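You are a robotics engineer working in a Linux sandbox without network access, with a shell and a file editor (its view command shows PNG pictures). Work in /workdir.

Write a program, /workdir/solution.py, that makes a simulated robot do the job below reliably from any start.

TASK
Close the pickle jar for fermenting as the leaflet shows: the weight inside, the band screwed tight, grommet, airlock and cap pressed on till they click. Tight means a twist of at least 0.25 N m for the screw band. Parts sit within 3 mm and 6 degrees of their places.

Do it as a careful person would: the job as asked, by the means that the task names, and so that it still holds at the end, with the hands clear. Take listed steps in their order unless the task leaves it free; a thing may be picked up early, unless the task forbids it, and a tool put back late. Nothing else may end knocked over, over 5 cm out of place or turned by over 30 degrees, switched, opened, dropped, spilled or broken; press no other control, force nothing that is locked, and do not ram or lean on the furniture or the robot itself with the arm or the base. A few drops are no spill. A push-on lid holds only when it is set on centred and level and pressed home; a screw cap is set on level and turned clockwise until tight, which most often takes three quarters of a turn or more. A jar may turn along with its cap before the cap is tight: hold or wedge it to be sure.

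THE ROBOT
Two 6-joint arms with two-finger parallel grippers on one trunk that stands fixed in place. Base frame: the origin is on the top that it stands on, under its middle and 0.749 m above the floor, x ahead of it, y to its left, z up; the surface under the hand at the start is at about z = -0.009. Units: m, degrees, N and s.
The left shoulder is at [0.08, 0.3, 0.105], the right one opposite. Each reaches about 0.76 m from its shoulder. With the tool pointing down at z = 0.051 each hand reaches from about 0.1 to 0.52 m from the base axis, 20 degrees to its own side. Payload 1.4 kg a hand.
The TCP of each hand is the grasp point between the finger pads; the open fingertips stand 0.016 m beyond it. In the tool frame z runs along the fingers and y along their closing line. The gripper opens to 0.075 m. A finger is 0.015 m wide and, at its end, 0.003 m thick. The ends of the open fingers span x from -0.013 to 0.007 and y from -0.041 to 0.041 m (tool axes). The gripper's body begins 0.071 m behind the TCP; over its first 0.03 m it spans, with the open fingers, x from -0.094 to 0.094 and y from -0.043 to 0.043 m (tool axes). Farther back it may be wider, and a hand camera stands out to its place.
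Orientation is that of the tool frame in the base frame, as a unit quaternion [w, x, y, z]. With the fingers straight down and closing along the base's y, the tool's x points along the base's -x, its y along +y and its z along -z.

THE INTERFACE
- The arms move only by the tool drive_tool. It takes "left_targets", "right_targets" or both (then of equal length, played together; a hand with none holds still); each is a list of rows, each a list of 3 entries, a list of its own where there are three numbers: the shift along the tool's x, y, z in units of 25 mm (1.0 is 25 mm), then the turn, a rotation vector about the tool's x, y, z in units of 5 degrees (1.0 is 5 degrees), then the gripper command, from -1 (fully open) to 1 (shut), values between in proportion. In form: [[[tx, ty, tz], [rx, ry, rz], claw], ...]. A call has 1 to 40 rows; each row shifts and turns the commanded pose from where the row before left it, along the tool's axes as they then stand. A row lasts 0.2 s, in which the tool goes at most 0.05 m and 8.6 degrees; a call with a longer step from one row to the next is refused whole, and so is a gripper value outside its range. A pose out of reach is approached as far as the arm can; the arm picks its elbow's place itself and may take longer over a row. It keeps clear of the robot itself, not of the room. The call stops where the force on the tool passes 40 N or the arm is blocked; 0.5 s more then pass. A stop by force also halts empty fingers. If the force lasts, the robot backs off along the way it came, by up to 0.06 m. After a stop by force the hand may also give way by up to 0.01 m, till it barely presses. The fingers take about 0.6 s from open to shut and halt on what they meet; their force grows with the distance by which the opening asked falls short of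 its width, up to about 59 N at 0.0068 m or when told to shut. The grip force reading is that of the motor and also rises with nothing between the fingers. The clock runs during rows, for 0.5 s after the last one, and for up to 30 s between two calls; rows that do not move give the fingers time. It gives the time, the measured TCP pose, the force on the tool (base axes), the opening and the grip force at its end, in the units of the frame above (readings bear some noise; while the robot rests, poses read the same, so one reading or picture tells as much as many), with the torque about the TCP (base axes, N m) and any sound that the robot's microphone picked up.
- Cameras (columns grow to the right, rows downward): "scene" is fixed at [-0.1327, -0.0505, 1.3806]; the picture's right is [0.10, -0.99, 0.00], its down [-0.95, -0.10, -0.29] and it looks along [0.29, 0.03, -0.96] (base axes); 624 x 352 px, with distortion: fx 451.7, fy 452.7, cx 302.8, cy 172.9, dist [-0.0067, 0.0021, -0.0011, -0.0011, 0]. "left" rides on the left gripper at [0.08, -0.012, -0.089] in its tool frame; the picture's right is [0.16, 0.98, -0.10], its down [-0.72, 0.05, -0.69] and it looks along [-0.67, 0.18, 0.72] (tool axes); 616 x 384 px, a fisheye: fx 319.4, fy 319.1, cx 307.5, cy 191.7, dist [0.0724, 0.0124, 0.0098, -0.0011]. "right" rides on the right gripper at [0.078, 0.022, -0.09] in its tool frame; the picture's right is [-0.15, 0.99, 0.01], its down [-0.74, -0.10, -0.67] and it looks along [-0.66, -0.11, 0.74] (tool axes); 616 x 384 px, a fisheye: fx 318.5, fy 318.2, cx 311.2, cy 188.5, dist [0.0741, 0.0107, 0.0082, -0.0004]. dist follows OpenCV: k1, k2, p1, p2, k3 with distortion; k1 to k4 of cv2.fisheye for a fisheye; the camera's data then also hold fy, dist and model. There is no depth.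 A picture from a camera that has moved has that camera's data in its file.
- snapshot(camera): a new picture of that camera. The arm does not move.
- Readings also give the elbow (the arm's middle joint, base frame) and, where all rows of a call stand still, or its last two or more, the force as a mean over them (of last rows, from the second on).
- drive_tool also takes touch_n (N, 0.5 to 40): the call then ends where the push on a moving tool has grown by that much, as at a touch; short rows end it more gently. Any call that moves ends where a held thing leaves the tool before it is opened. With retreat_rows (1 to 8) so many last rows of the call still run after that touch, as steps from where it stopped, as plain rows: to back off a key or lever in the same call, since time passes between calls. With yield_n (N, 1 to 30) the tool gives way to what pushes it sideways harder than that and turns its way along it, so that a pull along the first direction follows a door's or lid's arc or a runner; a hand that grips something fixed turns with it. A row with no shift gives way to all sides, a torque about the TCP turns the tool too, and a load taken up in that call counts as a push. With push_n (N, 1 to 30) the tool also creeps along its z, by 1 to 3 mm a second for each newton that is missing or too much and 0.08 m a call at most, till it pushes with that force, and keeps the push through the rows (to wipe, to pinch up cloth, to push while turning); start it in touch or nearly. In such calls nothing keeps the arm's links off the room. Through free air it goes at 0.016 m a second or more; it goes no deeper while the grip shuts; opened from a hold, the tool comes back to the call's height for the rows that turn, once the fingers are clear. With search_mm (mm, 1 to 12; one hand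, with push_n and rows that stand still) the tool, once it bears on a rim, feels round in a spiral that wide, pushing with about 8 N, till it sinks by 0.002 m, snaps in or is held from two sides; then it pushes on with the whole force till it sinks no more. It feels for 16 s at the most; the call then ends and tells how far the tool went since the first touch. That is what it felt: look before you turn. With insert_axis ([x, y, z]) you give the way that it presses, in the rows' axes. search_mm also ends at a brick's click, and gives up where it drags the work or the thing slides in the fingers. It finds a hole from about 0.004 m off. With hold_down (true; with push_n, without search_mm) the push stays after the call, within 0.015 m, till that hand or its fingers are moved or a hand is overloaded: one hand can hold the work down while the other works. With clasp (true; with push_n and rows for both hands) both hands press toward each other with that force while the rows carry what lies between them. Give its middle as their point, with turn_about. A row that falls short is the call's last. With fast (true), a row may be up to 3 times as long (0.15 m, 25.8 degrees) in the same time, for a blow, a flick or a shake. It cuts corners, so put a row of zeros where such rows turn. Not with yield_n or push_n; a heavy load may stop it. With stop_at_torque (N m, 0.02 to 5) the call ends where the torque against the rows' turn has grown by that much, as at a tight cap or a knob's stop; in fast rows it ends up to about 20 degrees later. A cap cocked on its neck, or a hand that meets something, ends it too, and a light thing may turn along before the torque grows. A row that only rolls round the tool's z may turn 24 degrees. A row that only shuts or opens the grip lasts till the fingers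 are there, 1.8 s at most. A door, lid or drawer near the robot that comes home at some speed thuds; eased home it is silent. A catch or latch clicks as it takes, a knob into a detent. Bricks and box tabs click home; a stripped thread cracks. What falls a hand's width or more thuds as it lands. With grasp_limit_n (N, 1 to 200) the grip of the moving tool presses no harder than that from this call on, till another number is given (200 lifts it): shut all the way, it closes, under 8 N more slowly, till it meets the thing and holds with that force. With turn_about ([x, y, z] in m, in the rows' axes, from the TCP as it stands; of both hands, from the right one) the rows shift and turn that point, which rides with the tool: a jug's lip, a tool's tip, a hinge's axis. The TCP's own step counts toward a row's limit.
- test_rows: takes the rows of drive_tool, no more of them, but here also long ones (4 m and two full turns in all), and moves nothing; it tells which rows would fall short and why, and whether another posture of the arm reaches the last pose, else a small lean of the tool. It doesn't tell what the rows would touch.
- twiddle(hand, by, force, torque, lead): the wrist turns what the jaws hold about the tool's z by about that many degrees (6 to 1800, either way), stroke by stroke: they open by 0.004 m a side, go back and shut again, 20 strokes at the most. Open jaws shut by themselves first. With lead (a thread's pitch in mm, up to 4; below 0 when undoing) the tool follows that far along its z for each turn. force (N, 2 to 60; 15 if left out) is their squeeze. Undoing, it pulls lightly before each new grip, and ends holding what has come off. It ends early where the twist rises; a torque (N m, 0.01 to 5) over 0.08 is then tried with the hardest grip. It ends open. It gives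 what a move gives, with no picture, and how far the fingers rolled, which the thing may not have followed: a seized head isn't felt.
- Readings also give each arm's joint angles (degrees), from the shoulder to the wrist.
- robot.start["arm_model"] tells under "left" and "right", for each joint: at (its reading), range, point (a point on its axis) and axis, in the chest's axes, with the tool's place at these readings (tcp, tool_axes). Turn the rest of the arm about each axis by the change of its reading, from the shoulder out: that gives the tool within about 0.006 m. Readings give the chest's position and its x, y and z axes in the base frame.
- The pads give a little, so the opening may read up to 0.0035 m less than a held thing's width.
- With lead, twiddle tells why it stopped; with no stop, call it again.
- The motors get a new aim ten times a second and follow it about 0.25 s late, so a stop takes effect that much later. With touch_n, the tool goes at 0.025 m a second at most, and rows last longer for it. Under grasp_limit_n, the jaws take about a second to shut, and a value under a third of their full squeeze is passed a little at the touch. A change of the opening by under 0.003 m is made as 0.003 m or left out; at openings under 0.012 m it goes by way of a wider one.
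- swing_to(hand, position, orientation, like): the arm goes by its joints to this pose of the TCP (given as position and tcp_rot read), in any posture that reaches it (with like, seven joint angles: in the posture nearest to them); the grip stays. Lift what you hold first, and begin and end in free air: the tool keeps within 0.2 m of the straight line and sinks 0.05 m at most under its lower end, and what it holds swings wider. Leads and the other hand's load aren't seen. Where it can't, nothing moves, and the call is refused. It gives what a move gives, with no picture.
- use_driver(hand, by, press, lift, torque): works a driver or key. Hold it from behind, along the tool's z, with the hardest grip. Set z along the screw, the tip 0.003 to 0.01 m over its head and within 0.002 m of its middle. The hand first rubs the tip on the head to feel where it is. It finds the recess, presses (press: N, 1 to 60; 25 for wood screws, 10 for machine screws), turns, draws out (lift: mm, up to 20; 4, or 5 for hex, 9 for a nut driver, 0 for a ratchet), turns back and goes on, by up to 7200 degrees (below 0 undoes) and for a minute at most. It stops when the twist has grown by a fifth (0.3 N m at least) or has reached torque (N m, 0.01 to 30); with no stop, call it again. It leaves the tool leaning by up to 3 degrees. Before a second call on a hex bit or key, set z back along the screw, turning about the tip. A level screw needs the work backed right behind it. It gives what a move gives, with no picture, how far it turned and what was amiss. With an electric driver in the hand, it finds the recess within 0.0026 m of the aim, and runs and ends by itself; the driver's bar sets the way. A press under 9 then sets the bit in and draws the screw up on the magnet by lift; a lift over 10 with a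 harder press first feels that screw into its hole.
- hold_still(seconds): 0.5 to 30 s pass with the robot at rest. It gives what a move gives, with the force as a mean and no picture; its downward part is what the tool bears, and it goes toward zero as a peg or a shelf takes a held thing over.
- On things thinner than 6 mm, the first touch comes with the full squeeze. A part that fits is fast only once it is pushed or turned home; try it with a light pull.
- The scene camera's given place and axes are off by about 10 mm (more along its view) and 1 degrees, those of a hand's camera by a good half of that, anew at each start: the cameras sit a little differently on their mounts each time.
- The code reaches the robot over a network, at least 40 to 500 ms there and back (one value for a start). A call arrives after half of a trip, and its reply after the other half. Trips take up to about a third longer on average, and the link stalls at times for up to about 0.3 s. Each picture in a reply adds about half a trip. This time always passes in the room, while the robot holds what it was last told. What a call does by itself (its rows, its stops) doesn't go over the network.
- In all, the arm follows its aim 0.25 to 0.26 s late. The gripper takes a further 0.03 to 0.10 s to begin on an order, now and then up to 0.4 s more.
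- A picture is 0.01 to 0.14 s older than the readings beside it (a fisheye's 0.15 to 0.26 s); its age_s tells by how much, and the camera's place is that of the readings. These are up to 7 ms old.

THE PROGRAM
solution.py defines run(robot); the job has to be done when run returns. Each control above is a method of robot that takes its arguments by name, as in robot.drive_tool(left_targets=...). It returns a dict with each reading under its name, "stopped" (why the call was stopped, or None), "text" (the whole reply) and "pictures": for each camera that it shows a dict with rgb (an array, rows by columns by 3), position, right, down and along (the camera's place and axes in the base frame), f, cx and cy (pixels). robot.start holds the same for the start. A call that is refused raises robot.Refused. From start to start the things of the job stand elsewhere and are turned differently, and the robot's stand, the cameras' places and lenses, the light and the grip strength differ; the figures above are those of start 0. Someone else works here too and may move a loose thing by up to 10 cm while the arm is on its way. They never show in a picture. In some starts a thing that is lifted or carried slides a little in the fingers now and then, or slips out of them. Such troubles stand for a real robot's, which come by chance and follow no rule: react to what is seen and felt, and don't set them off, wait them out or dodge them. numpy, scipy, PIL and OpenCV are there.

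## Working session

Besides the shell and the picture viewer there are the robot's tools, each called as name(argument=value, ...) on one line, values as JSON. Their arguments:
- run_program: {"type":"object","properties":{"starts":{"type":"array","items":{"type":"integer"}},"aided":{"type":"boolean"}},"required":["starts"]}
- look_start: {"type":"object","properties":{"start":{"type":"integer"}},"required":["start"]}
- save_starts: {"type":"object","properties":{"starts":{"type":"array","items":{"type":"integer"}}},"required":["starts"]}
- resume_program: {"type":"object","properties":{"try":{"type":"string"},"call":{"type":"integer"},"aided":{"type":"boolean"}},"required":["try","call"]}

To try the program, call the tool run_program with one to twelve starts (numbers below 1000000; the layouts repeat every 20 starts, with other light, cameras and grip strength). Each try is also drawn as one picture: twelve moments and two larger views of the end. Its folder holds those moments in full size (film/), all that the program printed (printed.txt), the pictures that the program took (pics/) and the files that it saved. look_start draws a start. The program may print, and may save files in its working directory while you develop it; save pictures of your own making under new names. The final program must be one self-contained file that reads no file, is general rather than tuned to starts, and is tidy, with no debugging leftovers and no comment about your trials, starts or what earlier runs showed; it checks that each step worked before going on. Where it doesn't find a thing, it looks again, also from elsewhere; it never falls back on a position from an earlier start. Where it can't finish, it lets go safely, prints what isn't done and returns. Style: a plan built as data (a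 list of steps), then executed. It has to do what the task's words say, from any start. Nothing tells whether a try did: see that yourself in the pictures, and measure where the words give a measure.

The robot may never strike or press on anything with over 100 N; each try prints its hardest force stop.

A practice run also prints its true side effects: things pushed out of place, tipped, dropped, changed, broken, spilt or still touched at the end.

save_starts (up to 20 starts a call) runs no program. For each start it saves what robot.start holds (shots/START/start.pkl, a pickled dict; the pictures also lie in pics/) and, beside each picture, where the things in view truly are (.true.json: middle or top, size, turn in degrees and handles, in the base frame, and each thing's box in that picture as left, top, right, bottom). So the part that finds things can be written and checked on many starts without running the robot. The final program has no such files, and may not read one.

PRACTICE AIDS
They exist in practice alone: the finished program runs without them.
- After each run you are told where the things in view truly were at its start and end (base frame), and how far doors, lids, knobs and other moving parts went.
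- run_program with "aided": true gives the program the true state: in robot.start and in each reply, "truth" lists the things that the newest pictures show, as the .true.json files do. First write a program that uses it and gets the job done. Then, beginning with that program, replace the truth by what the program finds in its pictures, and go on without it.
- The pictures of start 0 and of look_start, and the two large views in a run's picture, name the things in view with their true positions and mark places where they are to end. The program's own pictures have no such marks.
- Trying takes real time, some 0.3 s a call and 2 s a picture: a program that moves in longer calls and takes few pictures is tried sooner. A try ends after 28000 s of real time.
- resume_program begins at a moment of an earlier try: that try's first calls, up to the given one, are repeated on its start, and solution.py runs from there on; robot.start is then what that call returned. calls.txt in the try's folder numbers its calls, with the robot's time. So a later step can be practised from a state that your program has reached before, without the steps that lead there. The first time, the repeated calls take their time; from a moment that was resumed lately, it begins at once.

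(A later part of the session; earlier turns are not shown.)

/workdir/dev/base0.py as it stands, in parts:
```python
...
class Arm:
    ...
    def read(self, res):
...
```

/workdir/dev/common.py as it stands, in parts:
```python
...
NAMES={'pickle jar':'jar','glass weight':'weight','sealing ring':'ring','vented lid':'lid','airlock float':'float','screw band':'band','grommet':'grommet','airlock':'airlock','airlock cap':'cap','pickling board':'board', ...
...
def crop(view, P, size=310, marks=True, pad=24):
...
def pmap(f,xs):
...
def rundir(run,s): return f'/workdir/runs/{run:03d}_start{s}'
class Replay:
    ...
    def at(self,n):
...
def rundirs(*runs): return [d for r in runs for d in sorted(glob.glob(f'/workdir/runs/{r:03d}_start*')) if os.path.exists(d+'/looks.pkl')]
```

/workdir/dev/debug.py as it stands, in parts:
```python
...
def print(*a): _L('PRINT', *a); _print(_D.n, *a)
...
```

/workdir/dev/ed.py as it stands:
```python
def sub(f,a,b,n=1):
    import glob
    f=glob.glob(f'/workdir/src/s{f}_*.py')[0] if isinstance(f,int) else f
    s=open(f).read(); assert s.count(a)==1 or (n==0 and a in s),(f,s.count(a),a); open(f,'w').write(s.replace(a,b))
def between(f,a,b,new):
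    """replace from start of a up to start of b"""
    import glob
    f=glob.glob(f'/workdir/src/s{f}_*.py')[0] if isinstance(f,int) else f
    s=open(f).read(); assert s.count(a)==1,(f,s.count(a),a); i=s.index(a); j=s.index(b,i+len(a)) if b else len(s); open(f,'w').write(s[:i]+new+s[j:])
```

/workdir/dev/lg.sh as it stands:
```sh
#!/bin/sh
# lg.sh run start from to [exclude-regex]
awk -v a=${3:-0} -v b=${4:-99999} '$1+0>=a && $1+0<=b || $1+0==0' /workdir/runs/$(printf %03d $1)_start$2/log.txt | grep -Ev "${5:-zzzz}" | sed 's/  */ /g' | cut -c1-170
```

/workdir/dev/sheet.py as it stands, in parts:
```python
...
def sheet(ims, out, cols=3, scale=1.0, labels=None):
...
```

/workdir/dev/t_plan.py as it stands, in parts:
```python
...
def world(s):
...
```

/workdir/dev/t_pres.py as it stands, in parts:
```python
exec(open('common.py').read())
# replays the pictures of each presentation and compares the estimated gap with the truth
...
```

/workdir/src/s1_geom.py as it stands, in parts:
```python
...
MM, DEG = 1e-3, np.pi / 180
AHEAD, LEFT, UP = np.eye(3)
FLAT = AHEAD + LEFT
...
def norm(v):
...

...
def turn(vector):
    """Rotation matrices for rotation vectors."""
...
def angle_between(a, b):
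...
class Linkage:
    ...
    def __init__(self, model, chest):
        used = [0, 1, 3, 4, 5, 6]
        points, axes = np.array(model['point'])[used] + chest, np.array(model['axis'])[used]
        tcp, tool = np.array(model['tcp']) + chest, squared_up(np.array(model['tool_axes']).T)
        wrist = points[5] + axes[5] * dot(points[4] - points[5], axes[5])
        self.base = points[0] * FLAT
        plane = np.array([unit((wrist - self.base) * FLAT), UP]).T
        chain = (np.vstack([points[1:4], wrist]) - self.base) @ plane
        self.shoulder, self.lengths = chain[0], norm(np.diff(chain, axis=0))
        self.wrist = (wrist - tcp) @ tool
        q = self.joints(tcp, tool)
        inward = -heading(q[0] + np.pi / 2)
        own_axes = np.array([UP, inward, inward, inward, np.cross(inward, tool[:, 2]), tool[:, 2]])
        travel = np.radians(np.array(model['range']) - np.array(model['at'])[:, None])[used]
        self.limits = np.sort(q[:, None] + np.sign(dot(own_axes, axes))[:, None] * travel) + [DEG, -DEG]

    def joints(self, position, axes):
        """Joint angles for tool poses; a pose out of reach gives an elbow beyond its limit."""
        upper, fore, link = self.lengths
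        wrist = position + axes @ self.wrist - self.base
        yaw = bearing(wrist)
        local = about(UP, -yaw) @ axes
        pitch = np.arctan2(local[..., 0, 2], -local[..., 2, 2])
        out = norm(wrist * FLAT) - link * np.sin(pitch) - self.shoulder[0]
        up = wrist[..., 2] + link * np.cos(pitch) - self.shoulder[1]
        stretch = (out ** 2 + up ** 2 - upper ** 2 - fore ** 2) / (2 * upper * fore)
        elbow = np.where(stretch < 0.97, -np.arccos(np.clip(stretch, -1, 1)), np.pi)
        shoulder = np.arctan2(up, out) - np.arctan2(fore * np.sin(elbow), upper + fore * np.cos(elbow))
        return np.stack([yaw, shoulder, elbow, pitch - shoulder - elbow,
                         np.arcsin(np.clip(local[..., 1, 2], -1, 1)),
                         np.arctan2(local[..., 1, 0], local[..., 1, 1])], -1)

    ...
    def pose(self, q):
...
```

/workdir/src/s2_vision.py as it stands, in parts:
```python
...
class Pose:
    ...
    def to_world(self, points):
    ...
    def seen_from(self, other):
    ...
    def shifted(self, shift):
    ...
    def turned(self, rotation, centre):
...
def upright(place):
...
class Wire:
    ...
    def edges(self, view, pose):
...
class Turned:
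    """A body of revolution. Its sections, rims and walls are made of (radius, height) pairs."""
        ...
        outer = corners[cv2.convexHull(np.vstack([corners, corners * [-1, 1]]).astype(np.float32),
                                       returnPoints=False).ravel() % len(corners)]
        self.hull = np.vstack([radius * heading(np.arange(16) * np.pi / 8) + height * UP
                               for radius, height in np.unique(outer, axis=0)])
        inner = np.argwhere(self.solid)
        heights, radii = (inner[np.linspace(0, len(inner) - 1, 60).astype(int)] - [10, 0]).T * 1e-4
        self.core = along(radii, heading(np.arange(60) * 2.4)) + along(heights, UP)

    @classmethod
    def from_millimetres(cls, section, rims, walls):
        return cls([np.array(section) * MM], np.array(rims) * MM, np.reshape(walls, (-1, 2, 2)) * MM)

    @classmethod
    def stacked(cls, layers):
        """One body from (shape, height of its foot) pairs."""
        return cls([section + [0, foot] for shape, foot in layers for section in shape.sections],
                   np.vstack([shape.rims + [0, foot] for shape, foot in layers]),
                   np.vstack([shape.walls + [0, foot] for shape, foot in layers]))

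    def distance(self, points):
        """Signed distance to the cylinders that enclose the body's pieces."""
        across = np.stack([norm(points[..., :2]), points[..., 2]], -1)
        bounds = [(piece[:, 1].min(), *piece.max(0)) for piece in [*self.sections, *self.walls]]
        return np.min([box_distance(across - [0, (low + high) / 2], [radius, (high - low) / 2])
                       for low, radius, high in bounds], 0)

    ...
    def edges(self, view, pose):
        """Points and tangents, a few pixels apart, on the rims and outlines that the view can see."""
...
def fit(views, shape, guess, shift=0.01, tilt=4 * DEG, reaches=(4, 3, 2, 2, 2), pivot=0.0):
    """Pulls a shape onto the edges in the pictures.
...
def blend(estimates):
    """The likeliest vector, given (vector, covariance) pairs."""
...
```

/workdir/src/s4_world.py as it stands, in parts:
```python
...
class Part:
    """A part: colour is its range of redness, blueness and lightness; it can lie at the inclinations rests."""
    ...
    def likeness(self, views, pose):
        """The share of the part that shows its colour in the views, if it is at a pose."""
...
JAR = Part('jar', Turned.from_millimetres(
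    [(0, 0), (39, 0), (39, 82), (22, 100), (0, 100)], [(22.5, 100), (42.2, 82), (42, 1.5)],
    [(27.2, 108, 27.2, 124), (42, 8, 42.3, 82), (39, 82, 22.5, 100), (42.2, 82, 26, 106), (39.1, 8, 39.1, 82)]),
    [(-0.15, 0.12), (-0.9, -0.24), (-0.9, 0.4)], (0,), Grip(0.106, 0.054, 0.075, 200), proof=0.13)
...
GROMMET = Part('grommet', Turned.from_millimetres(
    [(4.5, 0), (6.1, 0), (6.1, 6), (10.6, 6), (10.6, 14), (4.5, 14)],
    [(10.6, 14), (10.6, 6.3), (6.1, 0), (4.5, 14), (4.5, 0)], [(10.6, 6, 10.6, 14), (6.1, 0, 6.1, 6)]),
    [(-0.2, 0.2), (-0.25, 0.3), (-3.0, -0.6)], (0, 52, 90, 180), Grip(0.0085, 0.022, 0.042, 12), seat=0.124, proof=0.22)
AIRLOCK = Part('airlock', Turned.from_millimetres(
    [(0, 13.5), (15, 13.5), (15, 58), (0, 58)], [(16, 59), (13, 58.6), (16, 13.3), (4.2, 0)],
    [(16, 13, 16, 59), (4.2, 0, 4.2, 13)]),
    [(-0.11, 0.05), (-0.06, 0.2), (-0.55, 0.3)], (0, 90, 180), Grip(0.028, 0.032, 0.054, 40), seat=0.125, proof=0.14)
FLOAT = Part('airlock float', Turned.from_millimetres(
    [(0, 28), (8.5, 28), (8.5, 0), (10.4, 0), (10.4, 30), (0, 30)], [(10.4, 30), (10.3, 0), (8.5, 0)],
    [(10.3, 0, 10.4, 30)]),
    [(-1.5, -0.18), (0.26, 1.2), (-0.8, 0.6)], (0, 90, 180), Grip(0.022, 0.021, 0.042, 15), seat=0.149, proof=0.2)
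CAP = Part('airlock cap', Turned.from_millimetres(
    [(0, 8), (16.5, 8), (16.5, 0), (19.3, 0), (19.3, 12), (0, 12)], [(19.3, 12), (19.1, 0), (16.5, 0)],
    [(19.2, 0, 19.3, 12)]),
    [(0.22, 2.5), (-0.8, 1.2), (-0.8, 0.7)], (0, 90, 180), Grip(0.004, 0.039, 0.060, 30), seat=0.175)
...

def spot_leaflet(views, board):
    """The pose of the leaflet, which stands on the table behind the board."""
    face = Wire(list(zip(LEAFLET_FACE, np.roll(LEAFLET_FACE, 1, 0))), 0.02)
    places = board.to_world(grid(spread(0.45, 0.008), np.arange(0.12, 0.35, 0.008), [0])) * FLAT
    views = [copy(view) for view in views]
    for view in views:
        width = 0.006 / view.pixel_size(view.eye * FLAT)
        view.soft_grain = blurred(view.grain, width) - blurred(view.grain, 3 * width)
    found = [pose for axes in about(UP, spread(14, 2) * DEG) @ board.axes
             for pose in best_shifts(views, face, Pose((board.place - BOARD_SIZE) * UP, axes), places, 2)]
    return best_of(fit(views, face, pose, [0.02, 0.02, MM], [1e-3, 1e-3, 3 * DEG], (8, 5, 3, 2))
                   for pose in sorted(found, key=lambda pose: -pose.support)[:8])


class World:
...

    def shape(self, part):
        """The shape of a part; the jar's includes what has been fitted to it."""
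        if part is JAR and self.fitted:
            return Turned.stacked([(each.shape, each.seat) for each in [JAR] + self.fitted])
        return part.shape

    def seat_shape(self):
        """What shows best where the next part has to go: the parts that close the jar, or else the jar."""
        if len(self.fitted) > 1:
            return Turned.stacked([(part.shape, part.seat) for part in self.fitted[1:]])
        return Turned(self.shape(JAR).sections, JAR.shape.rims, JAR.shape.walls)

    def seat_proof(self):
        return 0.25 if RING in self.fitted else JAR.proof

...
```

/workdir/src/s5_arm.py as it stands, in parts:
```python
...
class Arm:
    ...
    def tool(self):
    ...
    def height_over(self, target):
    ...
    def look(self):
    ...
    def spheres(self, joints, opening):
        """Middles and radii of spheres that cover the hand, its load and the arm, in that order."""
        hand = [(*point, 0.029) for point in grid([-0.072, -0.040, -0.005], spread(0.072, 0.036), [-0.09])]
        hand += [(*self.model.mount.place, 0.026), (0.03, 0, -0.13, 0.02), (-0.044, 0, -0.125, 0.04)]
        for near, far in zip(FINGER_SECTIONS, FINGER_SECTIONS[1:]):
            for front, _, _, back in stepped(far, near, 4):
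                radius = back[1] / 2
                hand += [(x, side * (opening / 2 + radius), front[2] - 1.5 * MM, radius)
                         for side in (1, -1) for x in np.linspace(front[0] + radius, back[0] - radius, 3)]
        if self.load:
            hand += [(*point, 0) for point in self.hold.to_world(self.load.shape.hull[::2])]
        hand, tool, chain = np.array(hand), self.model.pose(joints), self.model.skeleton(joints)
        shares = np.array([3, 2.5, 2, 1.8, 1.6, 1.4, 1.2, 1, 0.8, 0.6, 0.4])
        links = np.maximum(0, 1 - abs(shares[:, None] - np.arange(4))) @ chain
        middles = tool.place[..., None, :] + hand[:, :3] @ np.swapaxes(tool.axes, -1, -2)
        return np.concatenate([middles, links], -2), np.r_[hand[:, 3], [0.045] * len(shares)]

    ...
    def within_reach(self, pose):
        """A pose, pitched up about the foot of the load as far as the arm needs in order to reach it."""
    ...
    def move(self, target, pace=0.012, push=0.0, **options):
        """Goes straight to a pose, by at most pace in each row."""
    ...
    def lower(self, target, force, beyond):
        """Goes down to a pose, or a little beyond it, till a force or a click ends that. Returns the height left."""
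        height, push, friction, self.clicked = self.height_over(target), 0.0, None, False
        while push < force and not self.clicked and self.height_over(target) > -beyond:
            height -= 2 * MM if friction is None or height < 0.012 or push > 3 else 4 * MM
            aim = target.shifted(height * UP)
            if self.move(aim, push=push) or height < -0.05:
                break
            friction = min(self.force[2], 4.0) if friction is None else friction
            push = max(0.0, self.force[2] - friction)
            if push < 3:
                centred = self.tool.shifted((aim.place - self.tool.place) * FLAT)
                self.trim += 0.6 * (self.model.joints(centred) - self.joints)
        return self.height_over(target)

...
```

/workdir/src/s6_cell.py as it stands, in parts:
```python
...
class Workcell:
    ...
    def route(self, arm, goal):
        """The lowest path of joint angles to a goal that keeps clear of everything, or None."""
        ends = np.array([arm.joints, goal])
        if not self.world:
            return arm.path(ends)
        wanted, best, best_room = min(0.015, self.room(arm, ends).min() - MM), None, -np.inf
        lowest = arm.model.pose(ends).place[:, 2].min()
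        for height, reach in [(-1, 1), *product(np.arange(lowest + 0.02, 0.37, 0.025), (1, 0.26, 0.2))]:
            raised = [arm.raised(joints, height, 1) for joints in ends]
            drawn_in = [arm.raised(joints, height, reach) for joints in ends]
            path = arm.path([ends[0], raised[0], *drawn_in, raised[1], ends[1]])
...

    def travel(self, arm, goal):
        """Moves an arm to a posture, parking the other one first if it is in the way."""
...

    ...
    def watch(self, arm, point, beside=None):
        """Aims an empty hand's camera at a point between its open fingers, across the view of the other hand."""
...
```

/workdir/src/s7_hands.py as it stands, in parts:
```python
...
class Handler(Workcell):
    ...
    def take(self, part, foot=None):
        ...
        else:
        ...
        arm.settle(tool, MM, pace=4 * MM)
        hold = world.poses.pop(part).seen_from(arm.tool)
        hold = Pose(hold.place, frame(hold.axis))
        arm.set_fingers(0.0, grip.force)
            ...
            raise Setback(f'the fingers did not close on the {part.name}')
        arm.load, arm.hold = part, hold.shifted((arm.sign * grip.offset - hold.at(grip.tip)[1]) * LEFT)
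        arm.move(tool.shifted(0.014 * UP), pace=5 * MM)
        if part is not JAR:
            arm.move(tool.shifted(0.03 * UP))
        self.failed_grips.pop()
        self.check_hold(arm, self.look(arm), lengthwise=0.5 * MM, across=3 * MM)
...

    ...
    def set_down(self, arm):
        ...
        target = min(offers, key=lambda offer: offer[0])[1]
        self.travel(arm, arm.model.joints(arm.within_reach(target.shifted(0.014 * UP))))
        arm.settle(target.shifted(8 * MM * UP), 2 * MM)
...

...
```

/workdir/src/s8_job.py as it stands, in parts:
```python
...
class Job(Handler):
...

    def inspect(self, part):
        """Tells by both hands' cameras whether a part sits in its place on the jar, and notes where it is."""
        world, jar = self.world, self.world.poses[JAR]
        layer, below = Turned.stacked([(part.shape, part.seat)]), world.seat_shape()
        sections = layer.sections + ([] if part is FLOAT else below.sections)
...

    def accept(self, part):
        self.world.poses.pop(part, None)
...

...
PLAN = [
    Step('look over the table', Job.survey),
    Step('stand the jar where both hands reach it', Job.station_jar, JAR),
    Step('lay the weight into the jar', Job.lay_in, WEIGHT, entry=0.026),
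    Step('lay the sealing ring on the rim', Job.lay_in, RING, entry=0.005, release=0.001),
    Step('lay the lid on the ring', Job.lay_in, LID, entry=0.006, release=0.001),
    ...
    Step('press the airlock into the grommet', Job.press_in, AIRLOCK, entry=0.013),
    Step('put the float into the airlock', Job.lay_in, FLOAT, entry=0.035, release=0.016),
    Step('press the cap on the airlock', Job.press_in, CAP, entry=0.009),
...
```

```bash
cd /workdir/dev; cp -r ../src ../src_018; cat > /tmp/e.py <<'EOF'
from ed import *
sub(1, "elbow = np.where(stretch < 0.97, -np.arccos(np.clip(stretch, -1, 1)), np.pi)", "elbow = -np.arccos(np.clip(stretch, -1, 1))")
sub(1, "* travel) + [DEG, -DEG]\n", "* travel) + [DEG, -DEG]\n        self.limits[2, 1] = min(self.limits[2, 1], -20 * DEG)\n")
sub(5, """            hand += [(*point, 0) for point in self.hold.to_world(self.load.shape.hull[::2])]
""", """            hull = self.load.shape.hull
            hand += [(*point, 0) for point in self.hold.to_world(np.vstack([hull, hull[::2] * [0.5, 0.5, 1]]))]
""")
sub(5, """            aim = target.shifted(height * UP)
            if self.move""", """            aim, before = target.shifted(height * UP), self.tool
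            if self.move""")
sub(5, "            if push < 3:\n", "            if push < 3 and self.height_over(before) < -0.7 * MM:\n")
between(6, "        wanted, best, best_room = min(0.015", "    def travel", """        end_rooms, end_places = self.room(arm, ends) - MM, arm.model.pose(ends).place
        best, best_lack = None, np.inf
        for height, reach in [(-1, 1), *product(np.arange(end_places[:, 2].min() + 0.02, 0.37, 0.025), (1, 0.26, 0.2))]:
            raised = [arm.raised(joints, height, 1) for joints in ends]
            drawn_in = [arm.raised(joints, height, reach) for joints in ends]
            path = arm.path([ends[0], raised[0], *drawn_in, raised[1], ends[1]])
            room = self.room(arm, path)
            wanted = np.minimum(0.015, (end_rooms + 0.3 * cdist(arm.model.pose(path).place * FLAT, end_places * FLAT)).min(1))
            lack = (wanted - room).max()
            if lack < 0:
                return path
            if lack < best_lack and room.min() > min(3 * MM, end_rooms.min() - 2 * MM):
                best, best_lack = path, lack
        return best

""")
sub(7, """        hold = world.poses.pop(part).seen_from(arm.tool)
""", """        hold = world.poses[part].seen_from(arm.tool)
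""")
sub(7, """        arm.load, arm.hold = part, hold.shifted(""", """        del world.poses[part]
        arm.load, arm.hold = part, hold.shifted(""")
sub(7, """        if part is not JAR:
            arm.move(tool.shifted(0.03 * UP))
""", """        arm.move(tool.shifted(0.03 * UP))
""")
sub(7, "arm.within_reach(target.shifted(0.014 * UP))", "arm.within_reach(target.shifted(0.025 * UP))")
sub(8, "entry=0.035, release=0.016", "entry=0.035, release=0.023")
EOF
python /tmp/e.py 2>&1 | tail -3; PYTHONPATH=. python /tmp/e.py; git -C /workdir status 2>/dev/null | head -3; ./lg.sh 18 3 0 2000 '^ *[0-9]+ +[lr] n[0-9]|sight |blend|lower \(|grip |hold |watch|twist' | tail -90
```

```text
  File "/tmp/e.py", line 1, in <module>
    from ed import *
ModuleNotFoundError: No module named 'ed'
 298 take
 301 note grommet True s0.50 (209 -20 19) t2.4 T(216 -19 18) t0
 301 weigh 11.7 -> (209.0 -19.8 11.8)
 310 LOWERED 0.5 
 310 weigh 12.3 -> (208.4 -20.1 12.3)
 320 SEAT grommet own mid(-4.5 -4.1 24.5) t0.6 T(-4 -4 24) t1
 327 SEAT grommet own mid(-0.6 1.6 12.6) t0.2 T(-1 2 13) t0
 328 SEAT grommet side mid(-0.3 1.2 9.2) t0.2 T(-1 2 13) t0
 330 SEAT grommet own mid(0.2 -0.7 11.7) t0.3 T(0 -1 12) t0
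 331 SEAT grommet side mid(-0.3 -0.8 13.6) t0.3 T(0 -1 12) t0
 331 PRESENTED grommet r p32 me(-0.1 -0.7 11.9) T(0 -1 12) t0
 342 LOWERED -0.7 T(0 0 1) t0
 348 ! drive_tool {'heard': 'snap'}
 348 LOWERED -3.7 T(0 0 -0) t0
 348 let_go
 353 inspect
 355 like 0.98
 357 like 0.85
 357 INSPECT grommet True me(-0.0 -0.4 -1.0) t1.1 T(0 0 -0) t0
 357 === press the airlock into the grommet t=653.1
 357 present
 357 take
 360 note airlock True s0.52 (339 -180 46) t0.7 T(347 -177 44) t0
 360 weigh 15.7 -> (339.7 -180.0 15.9)
 369 SEAT airlock own mid(-0.2 0.0 34.0) t0.4 T(0 -1 34) t1
 376 SEAT airlock own mid(-0.3 0.2 19.9) t0.2 T(-1 0 20) t0
 377 SEAT airlock side mid(-0.2 -1.8 21.5) t0.2 T(-1 0 20) t0
 377 PRESENTED airlock r p16 me(-1.0 -0.6 21.3) T(-1 0 20) t0
 388 LOWERED 0.3 T(0 0 1) t1
 395 ! drive_tool {'heard': 'snap'}
 395 LOWERED -2.2 T(0 0 1) t1
 395 let_go
 396 ! drive_tool {'heard': 'pop'}
 397 ! drive_tool {'heard': 'snap'}
 399 inspect
 401 like 0.98
 403 like 0.98
 403 INSPECT airlock True me(0.0 -0.4 -0.5) t0.5 T(1 0 -0) t0
 403 === put the float into the airlock t=723.4
 403 present
 403 take
 406 note airlock float True s0.63 (404 -90 26) t1.3 T(409 -86 26) t0
 406 weigh 11.7 -> (402.7 -89.4 11.4)
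 416 SEAT airlock float own mid(0.4 -0.1 55.7) t2.8 T(0 -1 57) t1
 423 SEAT airlock float own mid(-2.4 -0.4 39.6) t0.3 T(-2 -1 40) t2
 424 SEAT airlock float side mid(-1.5 -2.8 41.0) t0.3 T(-2 -1 40) t2
 428 SEAT airlock float own mid(0.4 0.6 42.4) t0.2 T(1 0 43) t2
 429 SEAT airlock float side mid(-0.4 -0.7 44.6) t0.2 T(1 0 43) t2
 429 PRESENTED airlock float r p20 me(-0.5 0.1 43.7) T(1 0 43) t2
 443 LOWERED -2.1 T(1 1 14) t2
 443 let_go
 446 inspect
 450 INSPECT airlock float False me(-0.1 0.4 13.9) t0.0 T(-1 1 -0) t0
 450 PRINT Setback: the airlock float does not sit in its place.
 450 recover
 450 inspect
 454 INSPECT airlock float False me(-0.1 0.4 13.9) t0.0 T(-1 1 -0) t0
 454 present
 454 take
 457 note airlock float True s0.25 (281 -10 192) t30.1 T(-1 1 -0) t0
 459 note airlock float True s0.22 (266 -25 189) t0.6 T(-1 1 -0) t0
 461 note airlock float False s0.00 (266 -25 27) t0.0 T(-1 1 -0) t0
 461 PRINT Setback: the airlock float is not where it was.
 461 recover
 461 present
 461 find
 464 note airlock float False s0.00 (-161 -560 9) t0.3 T(-1 1 -0) t0
 476 note airlock float False s0.01 (329 -120 26) t89.9 T(-1 1 -0) t0
 487 note airlock float False s0.00 (306 -238 24) t1.0 T(-1 1 -0) t0
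 487 note airlock float False s0.00 (306 -238 24) t1.0 T(-1 1 -0) t0
 487 PRINT Setback: the airlock float is nowhere to be seen.
 487 recover
 487 present
 487 find
 490 note airlock float False s0.00 (322 -70 27) t0.0 T(-1 1 -0) t0
 501 note airlock float False s0.07 (328 -102 25) t91.2 T(-1 1 -0) t0
 512 note airlock float False s-0.00 (331 -57 27) t1.0 T(-1 1 -0) t0
 512 note airlock float False s-0.00 (331 -57 27) t1.0 T(-1 1 -0) t0
 512 PRINT Setback: the airlock float is nowhere to be seen.
 512 recover
 512 present
 512 find
 515 note airlock float False s0.00 (324 -70 27) t0.0 T(-1 1 -0) t0
 526 note airlock float False s0.07 (328 -102 23) t91.4 T(-1 1 -0) t0
 537 note airlock float False s-0.00 (310 -75 24) t0.7 T(-1 1 -0) t0
 537 note airlock float False s-0.00 (310 -75 24) t0.7 T(-1 1 -0) t0
 537 PRINT Setback: the airlock float is nowhere to be seen.
 537 recover
 537 PRINT Not done: put the float into the airlock; press the cap on the airlock
 537 END t=999.2 cpu=71 jar:(291 -12 73) t0 band:(0 0 0) t0 y14/-132 lid:(0 -1 -0) t0 ring:(0 -1 -1) t0 cap:(290 -267 17) t0 floa:(-1 1 -0) t0 weig:(1 1 -1) t0 grom:(0 -1
```

```bash
cd /workdir/dev; sed -i 's/self.limits\[2, 1\], -20 \* DEG/self.limits[2, 1], -12 * DEG/' ../src/s1_geom.py; cat t_pres.py; cat sheet.py; cat > t_ins0.py <<'EOF'
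exec(open('common.py').read())
ims=[]
for d in rundirs(17,18):
    R=Replay(d)
    for L in R.looks:
        if L['caller']=='inspect' and L['world']['fitted'][-1:]==['airlock']:
            v=R.at(L); jar=R.job.world.poses[JAR]
            P=upright(jar.at(AIRLOCK.seat)).to_world(AIRLOCK.shape.hull)
            im=crop(v,P,200,False); cv2.putText(im,f"{R.name} {L['n']}",(2,12),0,.45,(255,255,0),1); ims.append(im)
print(len(ims)); sheet(ims[:28],7) if ims else 0
EOF
python t_ins0.py
```

```text
exec(open('common.py').read())
# replays the pictures of each presentation and compares the estimated gap with the truth
_sight=sight; CR=[]
def sight(view,shape,*a):
    r=_sight(view,shape,*a); P=shape.edges(view,r)[0]
    if len(P) and SHOW and not (os.environ.get('SIDE') and view.arm.load):
        im=crop(view,P,220); cv2.putText(im,f"{view.L['n']} {r.support:.2f}",(2,12),0,.45,(0,255,0),1); CR.append(im)
    SUP.append(r.support); return r
SUP=[]; SHOW=None
def one(d):
    R=Replay(d); J=R.job; groups=[]; out=[]; E=[]
    for L in R.looks:
        if L['caller']=='take': groups.append([L])
        elif L['caller'] in('sight_seat','sight_gap') and groups and L['n']-groups[-1][-1]['n']<12: groups[-1].append(L)
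    for g in groups:
        if len(g)<3 or (SHOW and not SHOW[0]<=g[0]['n']<=SHOW[1]): continue
        hold=jar=None; S=[]; SUP.clear(); nside=0
        try:
          for i,L in enumerate(g):
            v=R.at(L); J.look=lambda a=None: v; W=J.world; arm=next(a for a in J.arms if a.load); p=arm.load
            if arm.width<.003: raise Setback
            if hold: arm.hold=hold
            if jar: W.poses[JAR]=jar
            if i==0: J.check_hold(arm,v,0.5*MM,3*MM); h0=arm.hold
            elif i==1: J.place_jar(blend(J.sight_seat(arm,.015))); top=W.poses[JAR].at(W.seat_shape().height); S=[(top,scatter(UP,1.5*MM,3*MM))]
            else:
                new=J.sight_seat(arm,7*MM) if v.arm is arm else J.sight_gap(arm); S+=new; nside+=len(new)*(v.arm is not arm); J.place_jar(blend(S))
            hold,jar=arm.hold,W.poses[JAR]
        except Setback as e: out.append(f'{R.name} {g[0]["n"]} {p.name} SETBACK {e}'); continue
        me=(arm.held.at(p.shape.middle)-jar.at(p.seat+p.shape.middle)+(top-blend(S))*UP)*1e3
        t,j=v.T[NAMES[p.name]],v.T['jar']; T=np.r_[np.array(t['centre'][:2])-j['centre'][:2],t['centre'][2]-t['size'][2]/2-j['foot_top_z'][0]-p.seat]*1e3
        E.append((p.name,me-T))
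        if VERB or norm((me-T)[:2])>1.6 or abs(me-T)[2]>2 or not nside: out.append(f'{R.name} {g[0]["n"]} {p.name.split()[-1]} {arm.side[0]} p{angle_between(arm.tool.axis,-UP)/DEG:.0f} err {(me-T).round(1)} tilt {angle_between(arm.held.axis,UP)/DEG:.0f}/{t["tilt"]} slide {((hold.at(p.grip.tip)-h0.at(p.grip.tip))*1e3).round(1)} side {nside} sup {np.round(SUP[-4:],2)}')
    return out,E
if __name__=='__main__':
    VERB='-v' in sys.argv; A=[a for a in sys.argv[1:] if a!='-v']
    if ':' in A[0]:
        for a in A:
            r,s,n=a.split(':'); SHOW=(int(n),int(n)); VERB=1; print(*one(rundir(int(r),s))[0],sep='\n')
        sheet(CR,'/workdir/v/a.png',7)
    else:
        res=pmap(one,rundirs(*map(int,A)))
        for o,_ in res:
            for l in o: print(l)
        E=[e for _,x in res for e in x]
        for p in PARTS[1:]:
            e=np.array([v for n,v in E if n==p.name])
            if len(e): print(p.name,len(e),'mean',e.mean(0).round(1),'sd',e.std(0).round(1))
import sys, pickle, numpy as np, cv2
def sheet(ims, out, cols=3, scale=1.0, labels=None):
    ims=[cv2.resize(np.ascontiguousarray(i),None,fx=scale,fy=scale,interpolation=cv2.INTER_CUBIC if scale>1 else cv2.INTER_AREA) for i in ims]
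    h=max(i.shape[0] for i in ims); w=max(i.shape[1] for i in ims)
    rows=-(-len(ims)//cols)
    S=np.zeros((rows*h,cols*w,3),np.uint8)
    for k,i in enumerate(ims):
        if i.ndim==2: i=np.dstack([i]*3)
        S[k//cols*h:k//cols*h+i.shape[0],k%cols*w:k%cols*w+i.shape[1]]=i
        if labels: cv2.putText(S,str(labels[k]),(k%cols*w+3,k//cols*h+13),0,0.45,(0,255,0),1)
    cv2.imwrite(out,S[...,::-1])
24Traceback (most recent call last):
  File "/workdir/dev/t_ins0.py", line 10, in <module>
    print(len(ims)); sheet(ims[:28],7) if ims else 0
                     ~~~~~^^^^^^^^^^^^
  File "/workdir/dev/sheet.py", line 11, in sheet
    cv2.imwrite(out,S[...,::-1])
    ~~~~~~~~~~~^^^^^^^^^^^^^^^^^
cv2.error: OpenCV(4.12.0) :-1: error: (-5:Bad argument) in function 'imwrite'
> Overload resolution failed:
>  - Expected 'filename' to be a str or path-like object
>  - Expected 'filename' to be a str or path-like object
```

```bash
cd /workdir/dev; sed -i "s#sheet(ims\[:28\],7)#sheet(ims[:28],'/workdir/v/a.png',6)#" t_ins0.py; python t_ins0.py
```

```text
24
```

View /workdir/v/a.png

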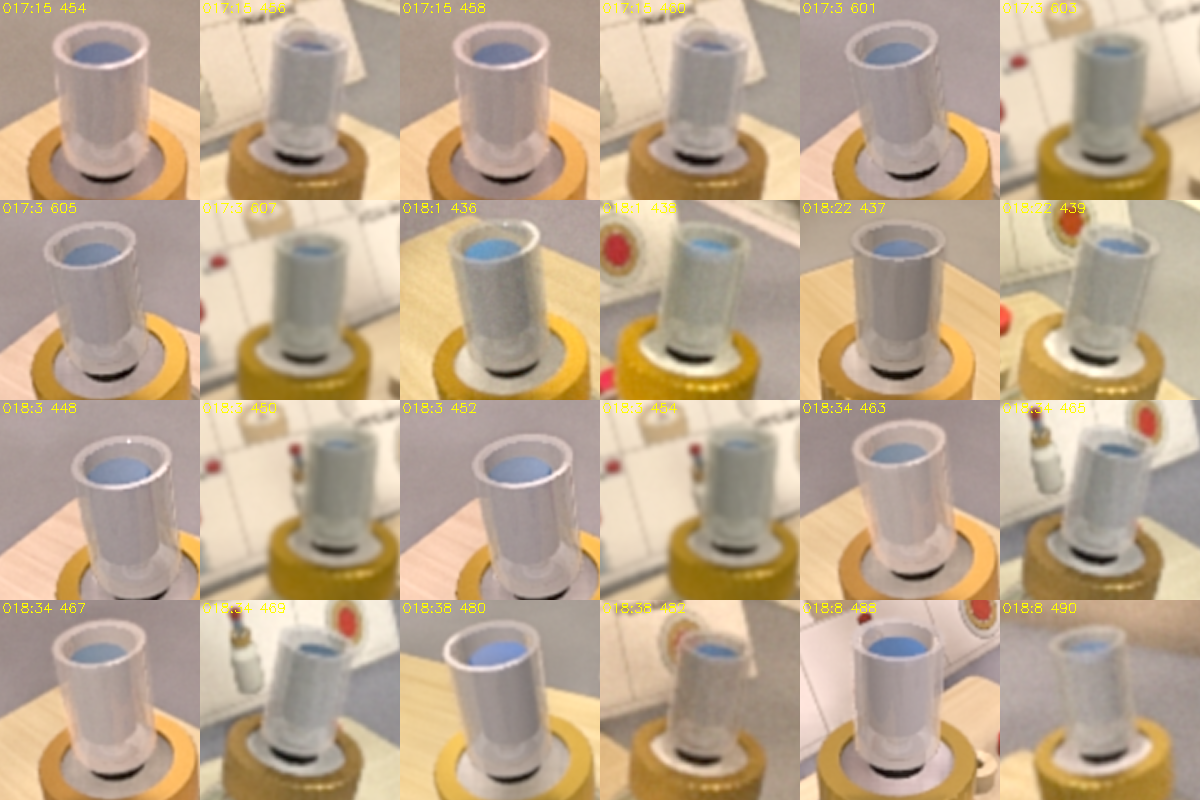

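```bash
cd /workdir/dev; cat > /tmp/e.py <<'EOF'
from ed import *
between(8, "    def inspect(self, part):", "    def accept", '''    def views_of_top(self, part):
        """Yields a view of a part's seat from each hand, with the jar's pose as that view shows it."""
        jar, height = self.world.poses[JAR], part.seat + part.shape.height
        whole = self.world.seat_shape(*[part] * (part is not FLOAT))
        for arm in sorted(self.arms, key=lambda each: norm(each.tool.place - jar.at(height))):
            if self.watch(arm, jar.at(height)):
                view = self.look(arm)
                yield view, sight(view, whole, [jar], 8 * MM, 0.3 * DEG, height)

    def inspect(self, part):
        """Tells by both hands' cameras whether a part sits in its place on the jar, and notes where it is."""
        world, jar = self.world, self.world.poses[JAR]
        layer, below = Turned.stacked([(part.shape, part.seat)]), world.seat_shape()
        layer, below = (Turned(layer.sections + below.sections, shape.rims, shape.walls) for shape in (layer, below))
        middle, gaps, tilts = part.seat + part.shape.middle, [], []
        for view, whole in self.views_of_top(part):
            seen = sight(view, layer, [whole], 4 * MM, 3 * DEG, middle)
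            seat = fit([view], below, upright(seen.at(middle) - middle * UP), 2 * MM, 0.4 * DEG, pivot=middle)
            if seen.support > 0.7 * part.proof and part.likeness([view], seen.shifted(part.seat * seen.axis)) > 0.1:
                gaps.append((seen.at(middle) - seat.at(middle), (seen.doubt + seat.doubt)[:3, :3]))
                tilts.append((np.cross(UP, seen.axis), seen.doubt[3:, 3:]))
        if not gaps:
            return False
        seated = upright(jar.at(part.seat))
        world.poses[part] = seated.turned(turn(blend(tilts)), jar.at(middle)).shifted(blend(gaps))
        return norm(blend(gaps)) < 3 * MM and norm(blend(tilts)) < 5 * DEG

    def glimpse(self, part):
        """Tells whether a part shows through the mouth of what it was dropped into, without standing out of it."""
        shares = [[part.likeness([view], jar.shifted((part.seat + rise) * UP)) for rise in (0, 0.02)]
                  for view, jar in self.views_of_top(part)]
        inside, above = np.max(shares + [[0, 0]], 0)
        return inside > 0.04 and above < 0.35

''')
between(4, "    def shape(self, part):", "    def seat_proof", '''    def shape(self, part):
        """The shape of a part; the jar's includes what has been fitted to it."""
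        return stack([JAR] + self.fitted) if part is JAR else part.shape

    def seat_shape(self, *added):
        """What shows best where the next part has to go: the parts that close the jar, or else the jar."""
        parts = self.fitted + list(added)
        if len(parts) > 1:
            return stack(parts[1:])
        return Turned(stack([JAR] + parts).sections, JAR.shape.rims, JAR.shape.walls)

''')
sub(4, "def spot_leaflet(views, board):", '''def stack(parts):
    """One body made of parts in their places on the jar."""
    return Turned([section + [0, part.seat] for part in parts for section in part.shape.sections],
                  np.vstack([part.shape.rims + [0, part.seat] for part in parts]),
                  np.vstack([part.shape.walls + [0, part.seat] for part in parts]))


def spot_leaflet(views, board):''')
between(2, "    @classmethod\n    def stacked", "    def distance", "")
sub(8, "Turned.stacked([(part.shape, part.seat)])", "stack([part])")
EOF
PYTHONPATH=. python /tmp/e.py; cat > t_ins.py <<'EOF'
exec(open('common.py').read())
_sight=sight; CR=[]; SUP=[]; LK=[]; SHOW=None
def sight(view,shape,*a):
    r=_sight(view,shape,*a); P=shape.edges(view,r)[0]
    if len(P) and SHOW:
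        im=crop(view,P,220); cv2.putText(im,f"{view.L['n']} {r.support:.2f}",(2,12),0,.45,(0,255,0),1); CR.append(im)
    SUP.append(r.support); return r
_lk=Part.likeness
def lk(p,v,pose): r=_lk(p,v,pose); LK.append(r); return r
Part.likeness=lk
def one(d):
    R=Replay(d); J=R.job; groups=[]; out=[]
    for L in R.looks:
        if L['caller'] in('inspect','views_of_top'):
            if groups and len(groups[-1])==1 and L['n']-groups[-1][0]['n']<4 and groups[-1][0]['side']!=L['side']: groups[-1].append(L)
            else: groups.append([L])
    for g in groups:
        if SHOW and not SHOW[0]<=g[0]['n']<=SHOW[1]: continue
        V={L['side']:R.at(L) for L in g}; W=J.world; p=PLAN[2+len(W.fitted)].part
        if p in (GROMMET,AIRLOCK,CAP): continue
        J.watch=lambda a,pt: a.side in V; J.look=lambda a: V[a.side]; SUP.clear(); LK.clear(); W.poses.pop(p,None)
        ok=(J.glimpse if p is FLOAT else J.inspect)(p); jar=W.poses[JAR]; v=V[g[-1]['side']]
        me=f'me{((W.poses[p].at(p.shape.middle)-jar.at(p.seat+p.shape.middle))*1e3).round(1)} t{angle_between(W.poses[p].axis,UP)/DEG:.1f}' if p in W.poses else ''
        T=''
        if 'jar' in v.T:
            t,j=v.T[NAMES[p.name]],v.T['jar']; T=str((np.r_[np.array(t['centre'][:2])-j['centre'][:2],t['centre'][2]-t['size'][2]/2-j['foot_top_z'][0]-p.seat]*1e3).round())+f' t{t["tilt"]}'
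        out.append((p.name,f'{R.name} {g[0]["n"]} {p.name.split()[-1]} {ok} {me} T{T} sup {np.round(SUP,2)} like {np.round(LK,2)}'))
    return out
if __name__=='__main__':
    A=sys.argv[1:]
    if ':' in A[0]:
        for a in A:
            r,s,n=a.split(':'); SHOW=(int(n),int(n)); print(*[o[1] for o in one(rundir(int(r),s))],sep='\n')
        sheet(CR,'/workdir/v/a.png',4)
    else:
        for o in sorted(sum(pmap(one,rundirs(*map(int,A))),[])): print(' '.join(o[1].split()))
EOF
python t_ins.py 17 18
```

```text
017:15 454 float True T[ 0. 0. -0.] t0 sup [0.57 0.4 ] like [0.15 0.1 0. 0. ]
017:15 458 float True T[ 0. 0. -0.] t0 sup [0.57 0.45] like [0.14 0.1 0. 0. ]
017:3 601 float True T[-1. -1. -0.] t0 sup [0.48 0.47] like [0.09 0.07 0.04 0.02]
017:3 605 float True T[-1. -1. -0.] t0 sup [0.44 0.47] like [0.11 0.07 0.04 0.03]
018:1 436 float True T[-1. 0. -0.] t0 sup [0.5 0.43] like [0.2 0.15 0.17 0.11]
018:22 437 float True T[ 0. -2. -0.] t0 sup [0.54 0.47] like [0.15 0.11 0.1 0.07]
018:3 448 float True T[-1. 1. -0.] t0 sup [0.37 0.06] like [0.14 0.09 0. 0. ]
018:3 452 float True T[-1. 1. -0.] t0 sup [0.29 0.06] like [0.13 0.11 0. 0. ]
018:34 463 float True T[-2. 0. 0.] t0 sup [0.54 0.43] like [0.1 0.07 0.01 0.01]
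018:34 467 float True T[-2. 0. 0.] t0 sup [0.55 0.43] like [0.09 0.08 0.02 0.02]
018:38 480 float True T[ 1. -1. -0.] t0 sup [0.54 0.41] like [0.13 0.11 0.13 0.1 ]
018:8 488 float True T[ 1. 0. -0.] t0 sup [0.44 0.37] like [0.16 0.13 0.04 0.03]
017:1 84 weight True me[ 0.3 -0.4 -0.6] t1.1 T[3. 0. 1.] t0 sup [0.25 0.31 0.27 0.18] like [0.75 0.95]
017:15 89 weight True me[ 0.6 -0.7 -0.7] t0.7 T[ 1. -2. -1.] t0 sup [0.38 0.29 0.29 0.15] like [0.97 0.91]
017:3 88 weight True me[ 0.1 -0.3 -0.9] t0.8 T[ 1. -1. -1.] t0 sup [0.29 0.27 0.3 0.18] like [0.97 0.96]
017:8 96 weight True me[ 0.3 -0.7 -0.9] t0.6 T[ 1. -2. 1.] t0 sup [0.35 0.41 0.34 0.27] like [0.96 0.74]
018:1 82 weight True me[ 0.7 -0.7 -0.9] t1.0 T[ 1. -1. 1.] t0 sup [0.23 0.31 0.29 0.15] like [0.72 0.91]
018:22 82 weight True me[ 0. -0.3 -0.4] t1.1 T[ 0. -1. -1.] t0 sup [0.28 0.27 0.35 0.28] like [0.81 0.93]
018:26 74 weight True me[0.3 0.4 0.3] t0.1 T[-1. -1. -1.] t0 sup [0.26 0.24 0.26 0.14] like [0.98 0.78]
018:3 86 weight True me[ 0.1 -0.2 -0.5] t0.8 T[ 1. -1. -1.] t0 sup [0.35 0.28 0.3 0.22] like [0.97 0.88]
018:31 122 weight False me[ 0.5 -0.2 0.2] t5.7 T[4. 6. 6.] t7 sup [0.33 0.24 0.3 0.14] like [0.69 0.83]
018:34 90 weight True me[ 0.8 0.3 -0.5] t0.4 T[1. 0. 1.] t0 sup [0.35 0.26 0.28 0.21] like [0.98 0.95]
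018:38 92 weight True me[ 0.5 -1.3 -1.1] t0.8 T[ 1. -1. -1.] t0 sup [0.31 0.24 0.27 0.3 ] like [0.96 0.83]
018:8 95 weight True me[ 0.4 -0.4 -0.2] t0.6 T[ 2. -1. 1.] t0 sup [0.3 0.25 0.31 0.13] like [0.85 0.75]
017:1 317 band True me[0. 0.3 0.7] t0.4 T[ 0. 0. -2.] t0 sup [0.64 0.71 0.56 0.62] like [0.31 0.74]
017:15 309 band True me[ 0.2 -0. 1.3] t0.1 T[0. 0. 1.] t0 sup [0.57 0.62 0.52 0.55] like [0.82 0.76]
017:3 301 band True me[ 0.5 -0.1 0. ] t0.2 T[0. 0. 0.] t0 sup [0.6 0.66 0.53 0.56] like [0.76 0.84]
018:1 293 band True me[0.1 0.8 1.1] t0.2 T[0. 0. 1.] t0 sup [0.64 0.68 0.55 0.59] like [0.26 0.75]
018:22 303 band True me[0.2 0.2 0.8] t0.4 T[0. 0. 1.] t0 sup [0.57 0.61 0.51 0.55] like [0.82 0.73]
018:3 296 band True me[ 0.8 -0.3 -0.5] t0.3 T[0. 0. 0.] t0 sup [0.6 0.64 0.47 0.54] like [0.75 0.83]
018:31 383 band True me[0. 0.4 0.8] t0.3 T[0. 0. 1.] t0 sup [0.6 0.62 0.53 0.54] like [0.84 0.76]
018:34 323 band True me[ 0.1 -0.3 1.1] t0.6 T[0. 0. 1.] t0 sup [0.55 0.58 0.58 0.64] like [0.82 0.77]
018:38 337 band True me[-0.4 -0.4 1.2] t0.3 T[0. 0. 1.] t0 sup [0.59 0.61 0.61 0.65] like [0.83 0.79]
018:8 341 band True me[-0.5 0.6 1.1] t0.2 T[0. 0. 1.] t0 sup [0.65 0.7 0.5 0.57] like [0.82 0.84]
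017:1 126 ring True me[ 0. -0.3 -0.5] t0.3 T[0. 0. 0.] t0 sup [0.71 0.71 0.61 0.61] like [0.98 0.98]
017:15 127 ring True me[-0.2 0.2 -0. ] t0.5 T[0. 1. 0.] t0 sup [0.66 0.66 0.56 0.57] like [0.87 0.86]
017:3 135 ring True me[-0.2 -0. -0.4] t0.4 T[0. 0. 0.] t0 sup [0.72 0.71 0.69 0.69] like [0.98 0.98]
018:1 124 ring True me[ 0.2 -0.1 -0.3] t0.4 T[ 0. -1. 0.] t0 sup [0.67 0.68 0.62 0.62] like [0.98 0.96]
018:22 126 ring True me[ 0.1 0.1 -0.1] t0.2 T[1. 0. 0.] t0 sup [0.7 0.7 0.67 0.67] like [0.95 0.89]
018:3 128 ring True me[-0.2 0.3 0.1] t0.4 T[0. 0. 0.] t0 sup [0.73 0.73 0.72 0.72] like [0.98 0.98]
018:31 166 ring True me[-0.4 1.2 0.1] t1.4 T[1. 5. 4.] t15 sup [0.3 0.36 0.4 0.4 ] like [0.72 0.75]
018:34 132 ring True me[-0.1 0.4 0.1] t0.4 T[ 0. -1. 0.] t0 sup [0.71 0.71 0.72 0.73] like [0.97 0.96]
018:38 146 ring True me[-0. 0.3 -0.3] t0.6 T[0. 0. 0.] t0 sup [0.68 0.69 0.7 0.71] like [0.98 0.37]
018:8 140 ring True me[ 0.1 -0.4 0.4] t0.1 T[0. 0. 0.] t0 sup [0.7 0.7 0.67 0.67] like [0.98 0.98]
017:1 172 lid False T[ 70. 173. -120.] t0 sup [0.49 0.53 0.43 0.53] like [0. 0.]
017:15 178 lid True me[ 0.1 -0.1 -0. ] t0.3 T[ 0. 0. -1.] t0 sup [0.52 0.52 0.53 0.61] like [0.7 0.82]
017:3 177 lid True me[-0.1 -0.3 0. ] t0.2 T[ 1. 0. -0.] t0 sup [0.46 0.48 0.58 0.65] like [0.66 0.92]
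018:1 165 lid True me[ 0.2 -0.3 -0.1] t0.5 T[ 0. -1. 1.] t0 sup [0.68 0.72 0.46 0.55] like [0.88 0.89]
018:22 167 lid True me[-0.2 0.1 0. ] t0.2 T[ 0. 0. -0.] t0 sup [0.62 0.67 0.52 0.66] like [0.92 0.87]
018:3 171 lid True me[ 0.1 -0. 0.1] t0.4 T[-1. -1. -0.] t0 sup [0.44 0.5 0.59 0.67] like [0.86 0.92]
018:31 260 lid True me[-0. 0.4 0.2] t3.8 T[0. 3. 3.] t9 sup [0.36 0.42 0.43 0.48] like [0.1 0.23]
018:34 181 lid True me[ 0.1 -0.2 0.1] t0.7 T[-1. -1. 1.] t0 sup [0.53 0.57 0.58 0.7 ] like [0.84 0.89]
018:38 189 lid True me[ 0.3 -0. 0.1] t0.6 T[ 0. 0. -0.] t0 sup [0.57 0.62 0.4 0.47] like [0.76 0.85]
018:8 187 lid True me[-0. 0.2 0.1] t0.5 T[-1. 1. 1.] t0 sup [0.55 0.68 0.42 0.46] like [0.89 0.72]
```

```bash
cd /workdir/dev; python t_ins.py 18:31:166 18:31:260 18:3:448
```

```text
018:31 166 ring True me[-0.4  1.2  0.1] t1.4 T[1. 5. 4.] t15 sup [0.3  0.36 0.4  0.4 ] like [0.72 0.75]
018:31 260 lid True me[-0.   0.4  0.2] t3.8 T[0. 3. 3.] t9 sup [0.36 0.42 0.43 0.48] like [0.1  0.23]
018:3 448 float True  T[-1.  1. -0.] t0 sup [0.37 0.06] like [0.14 0.09 0.   0.  ]
```

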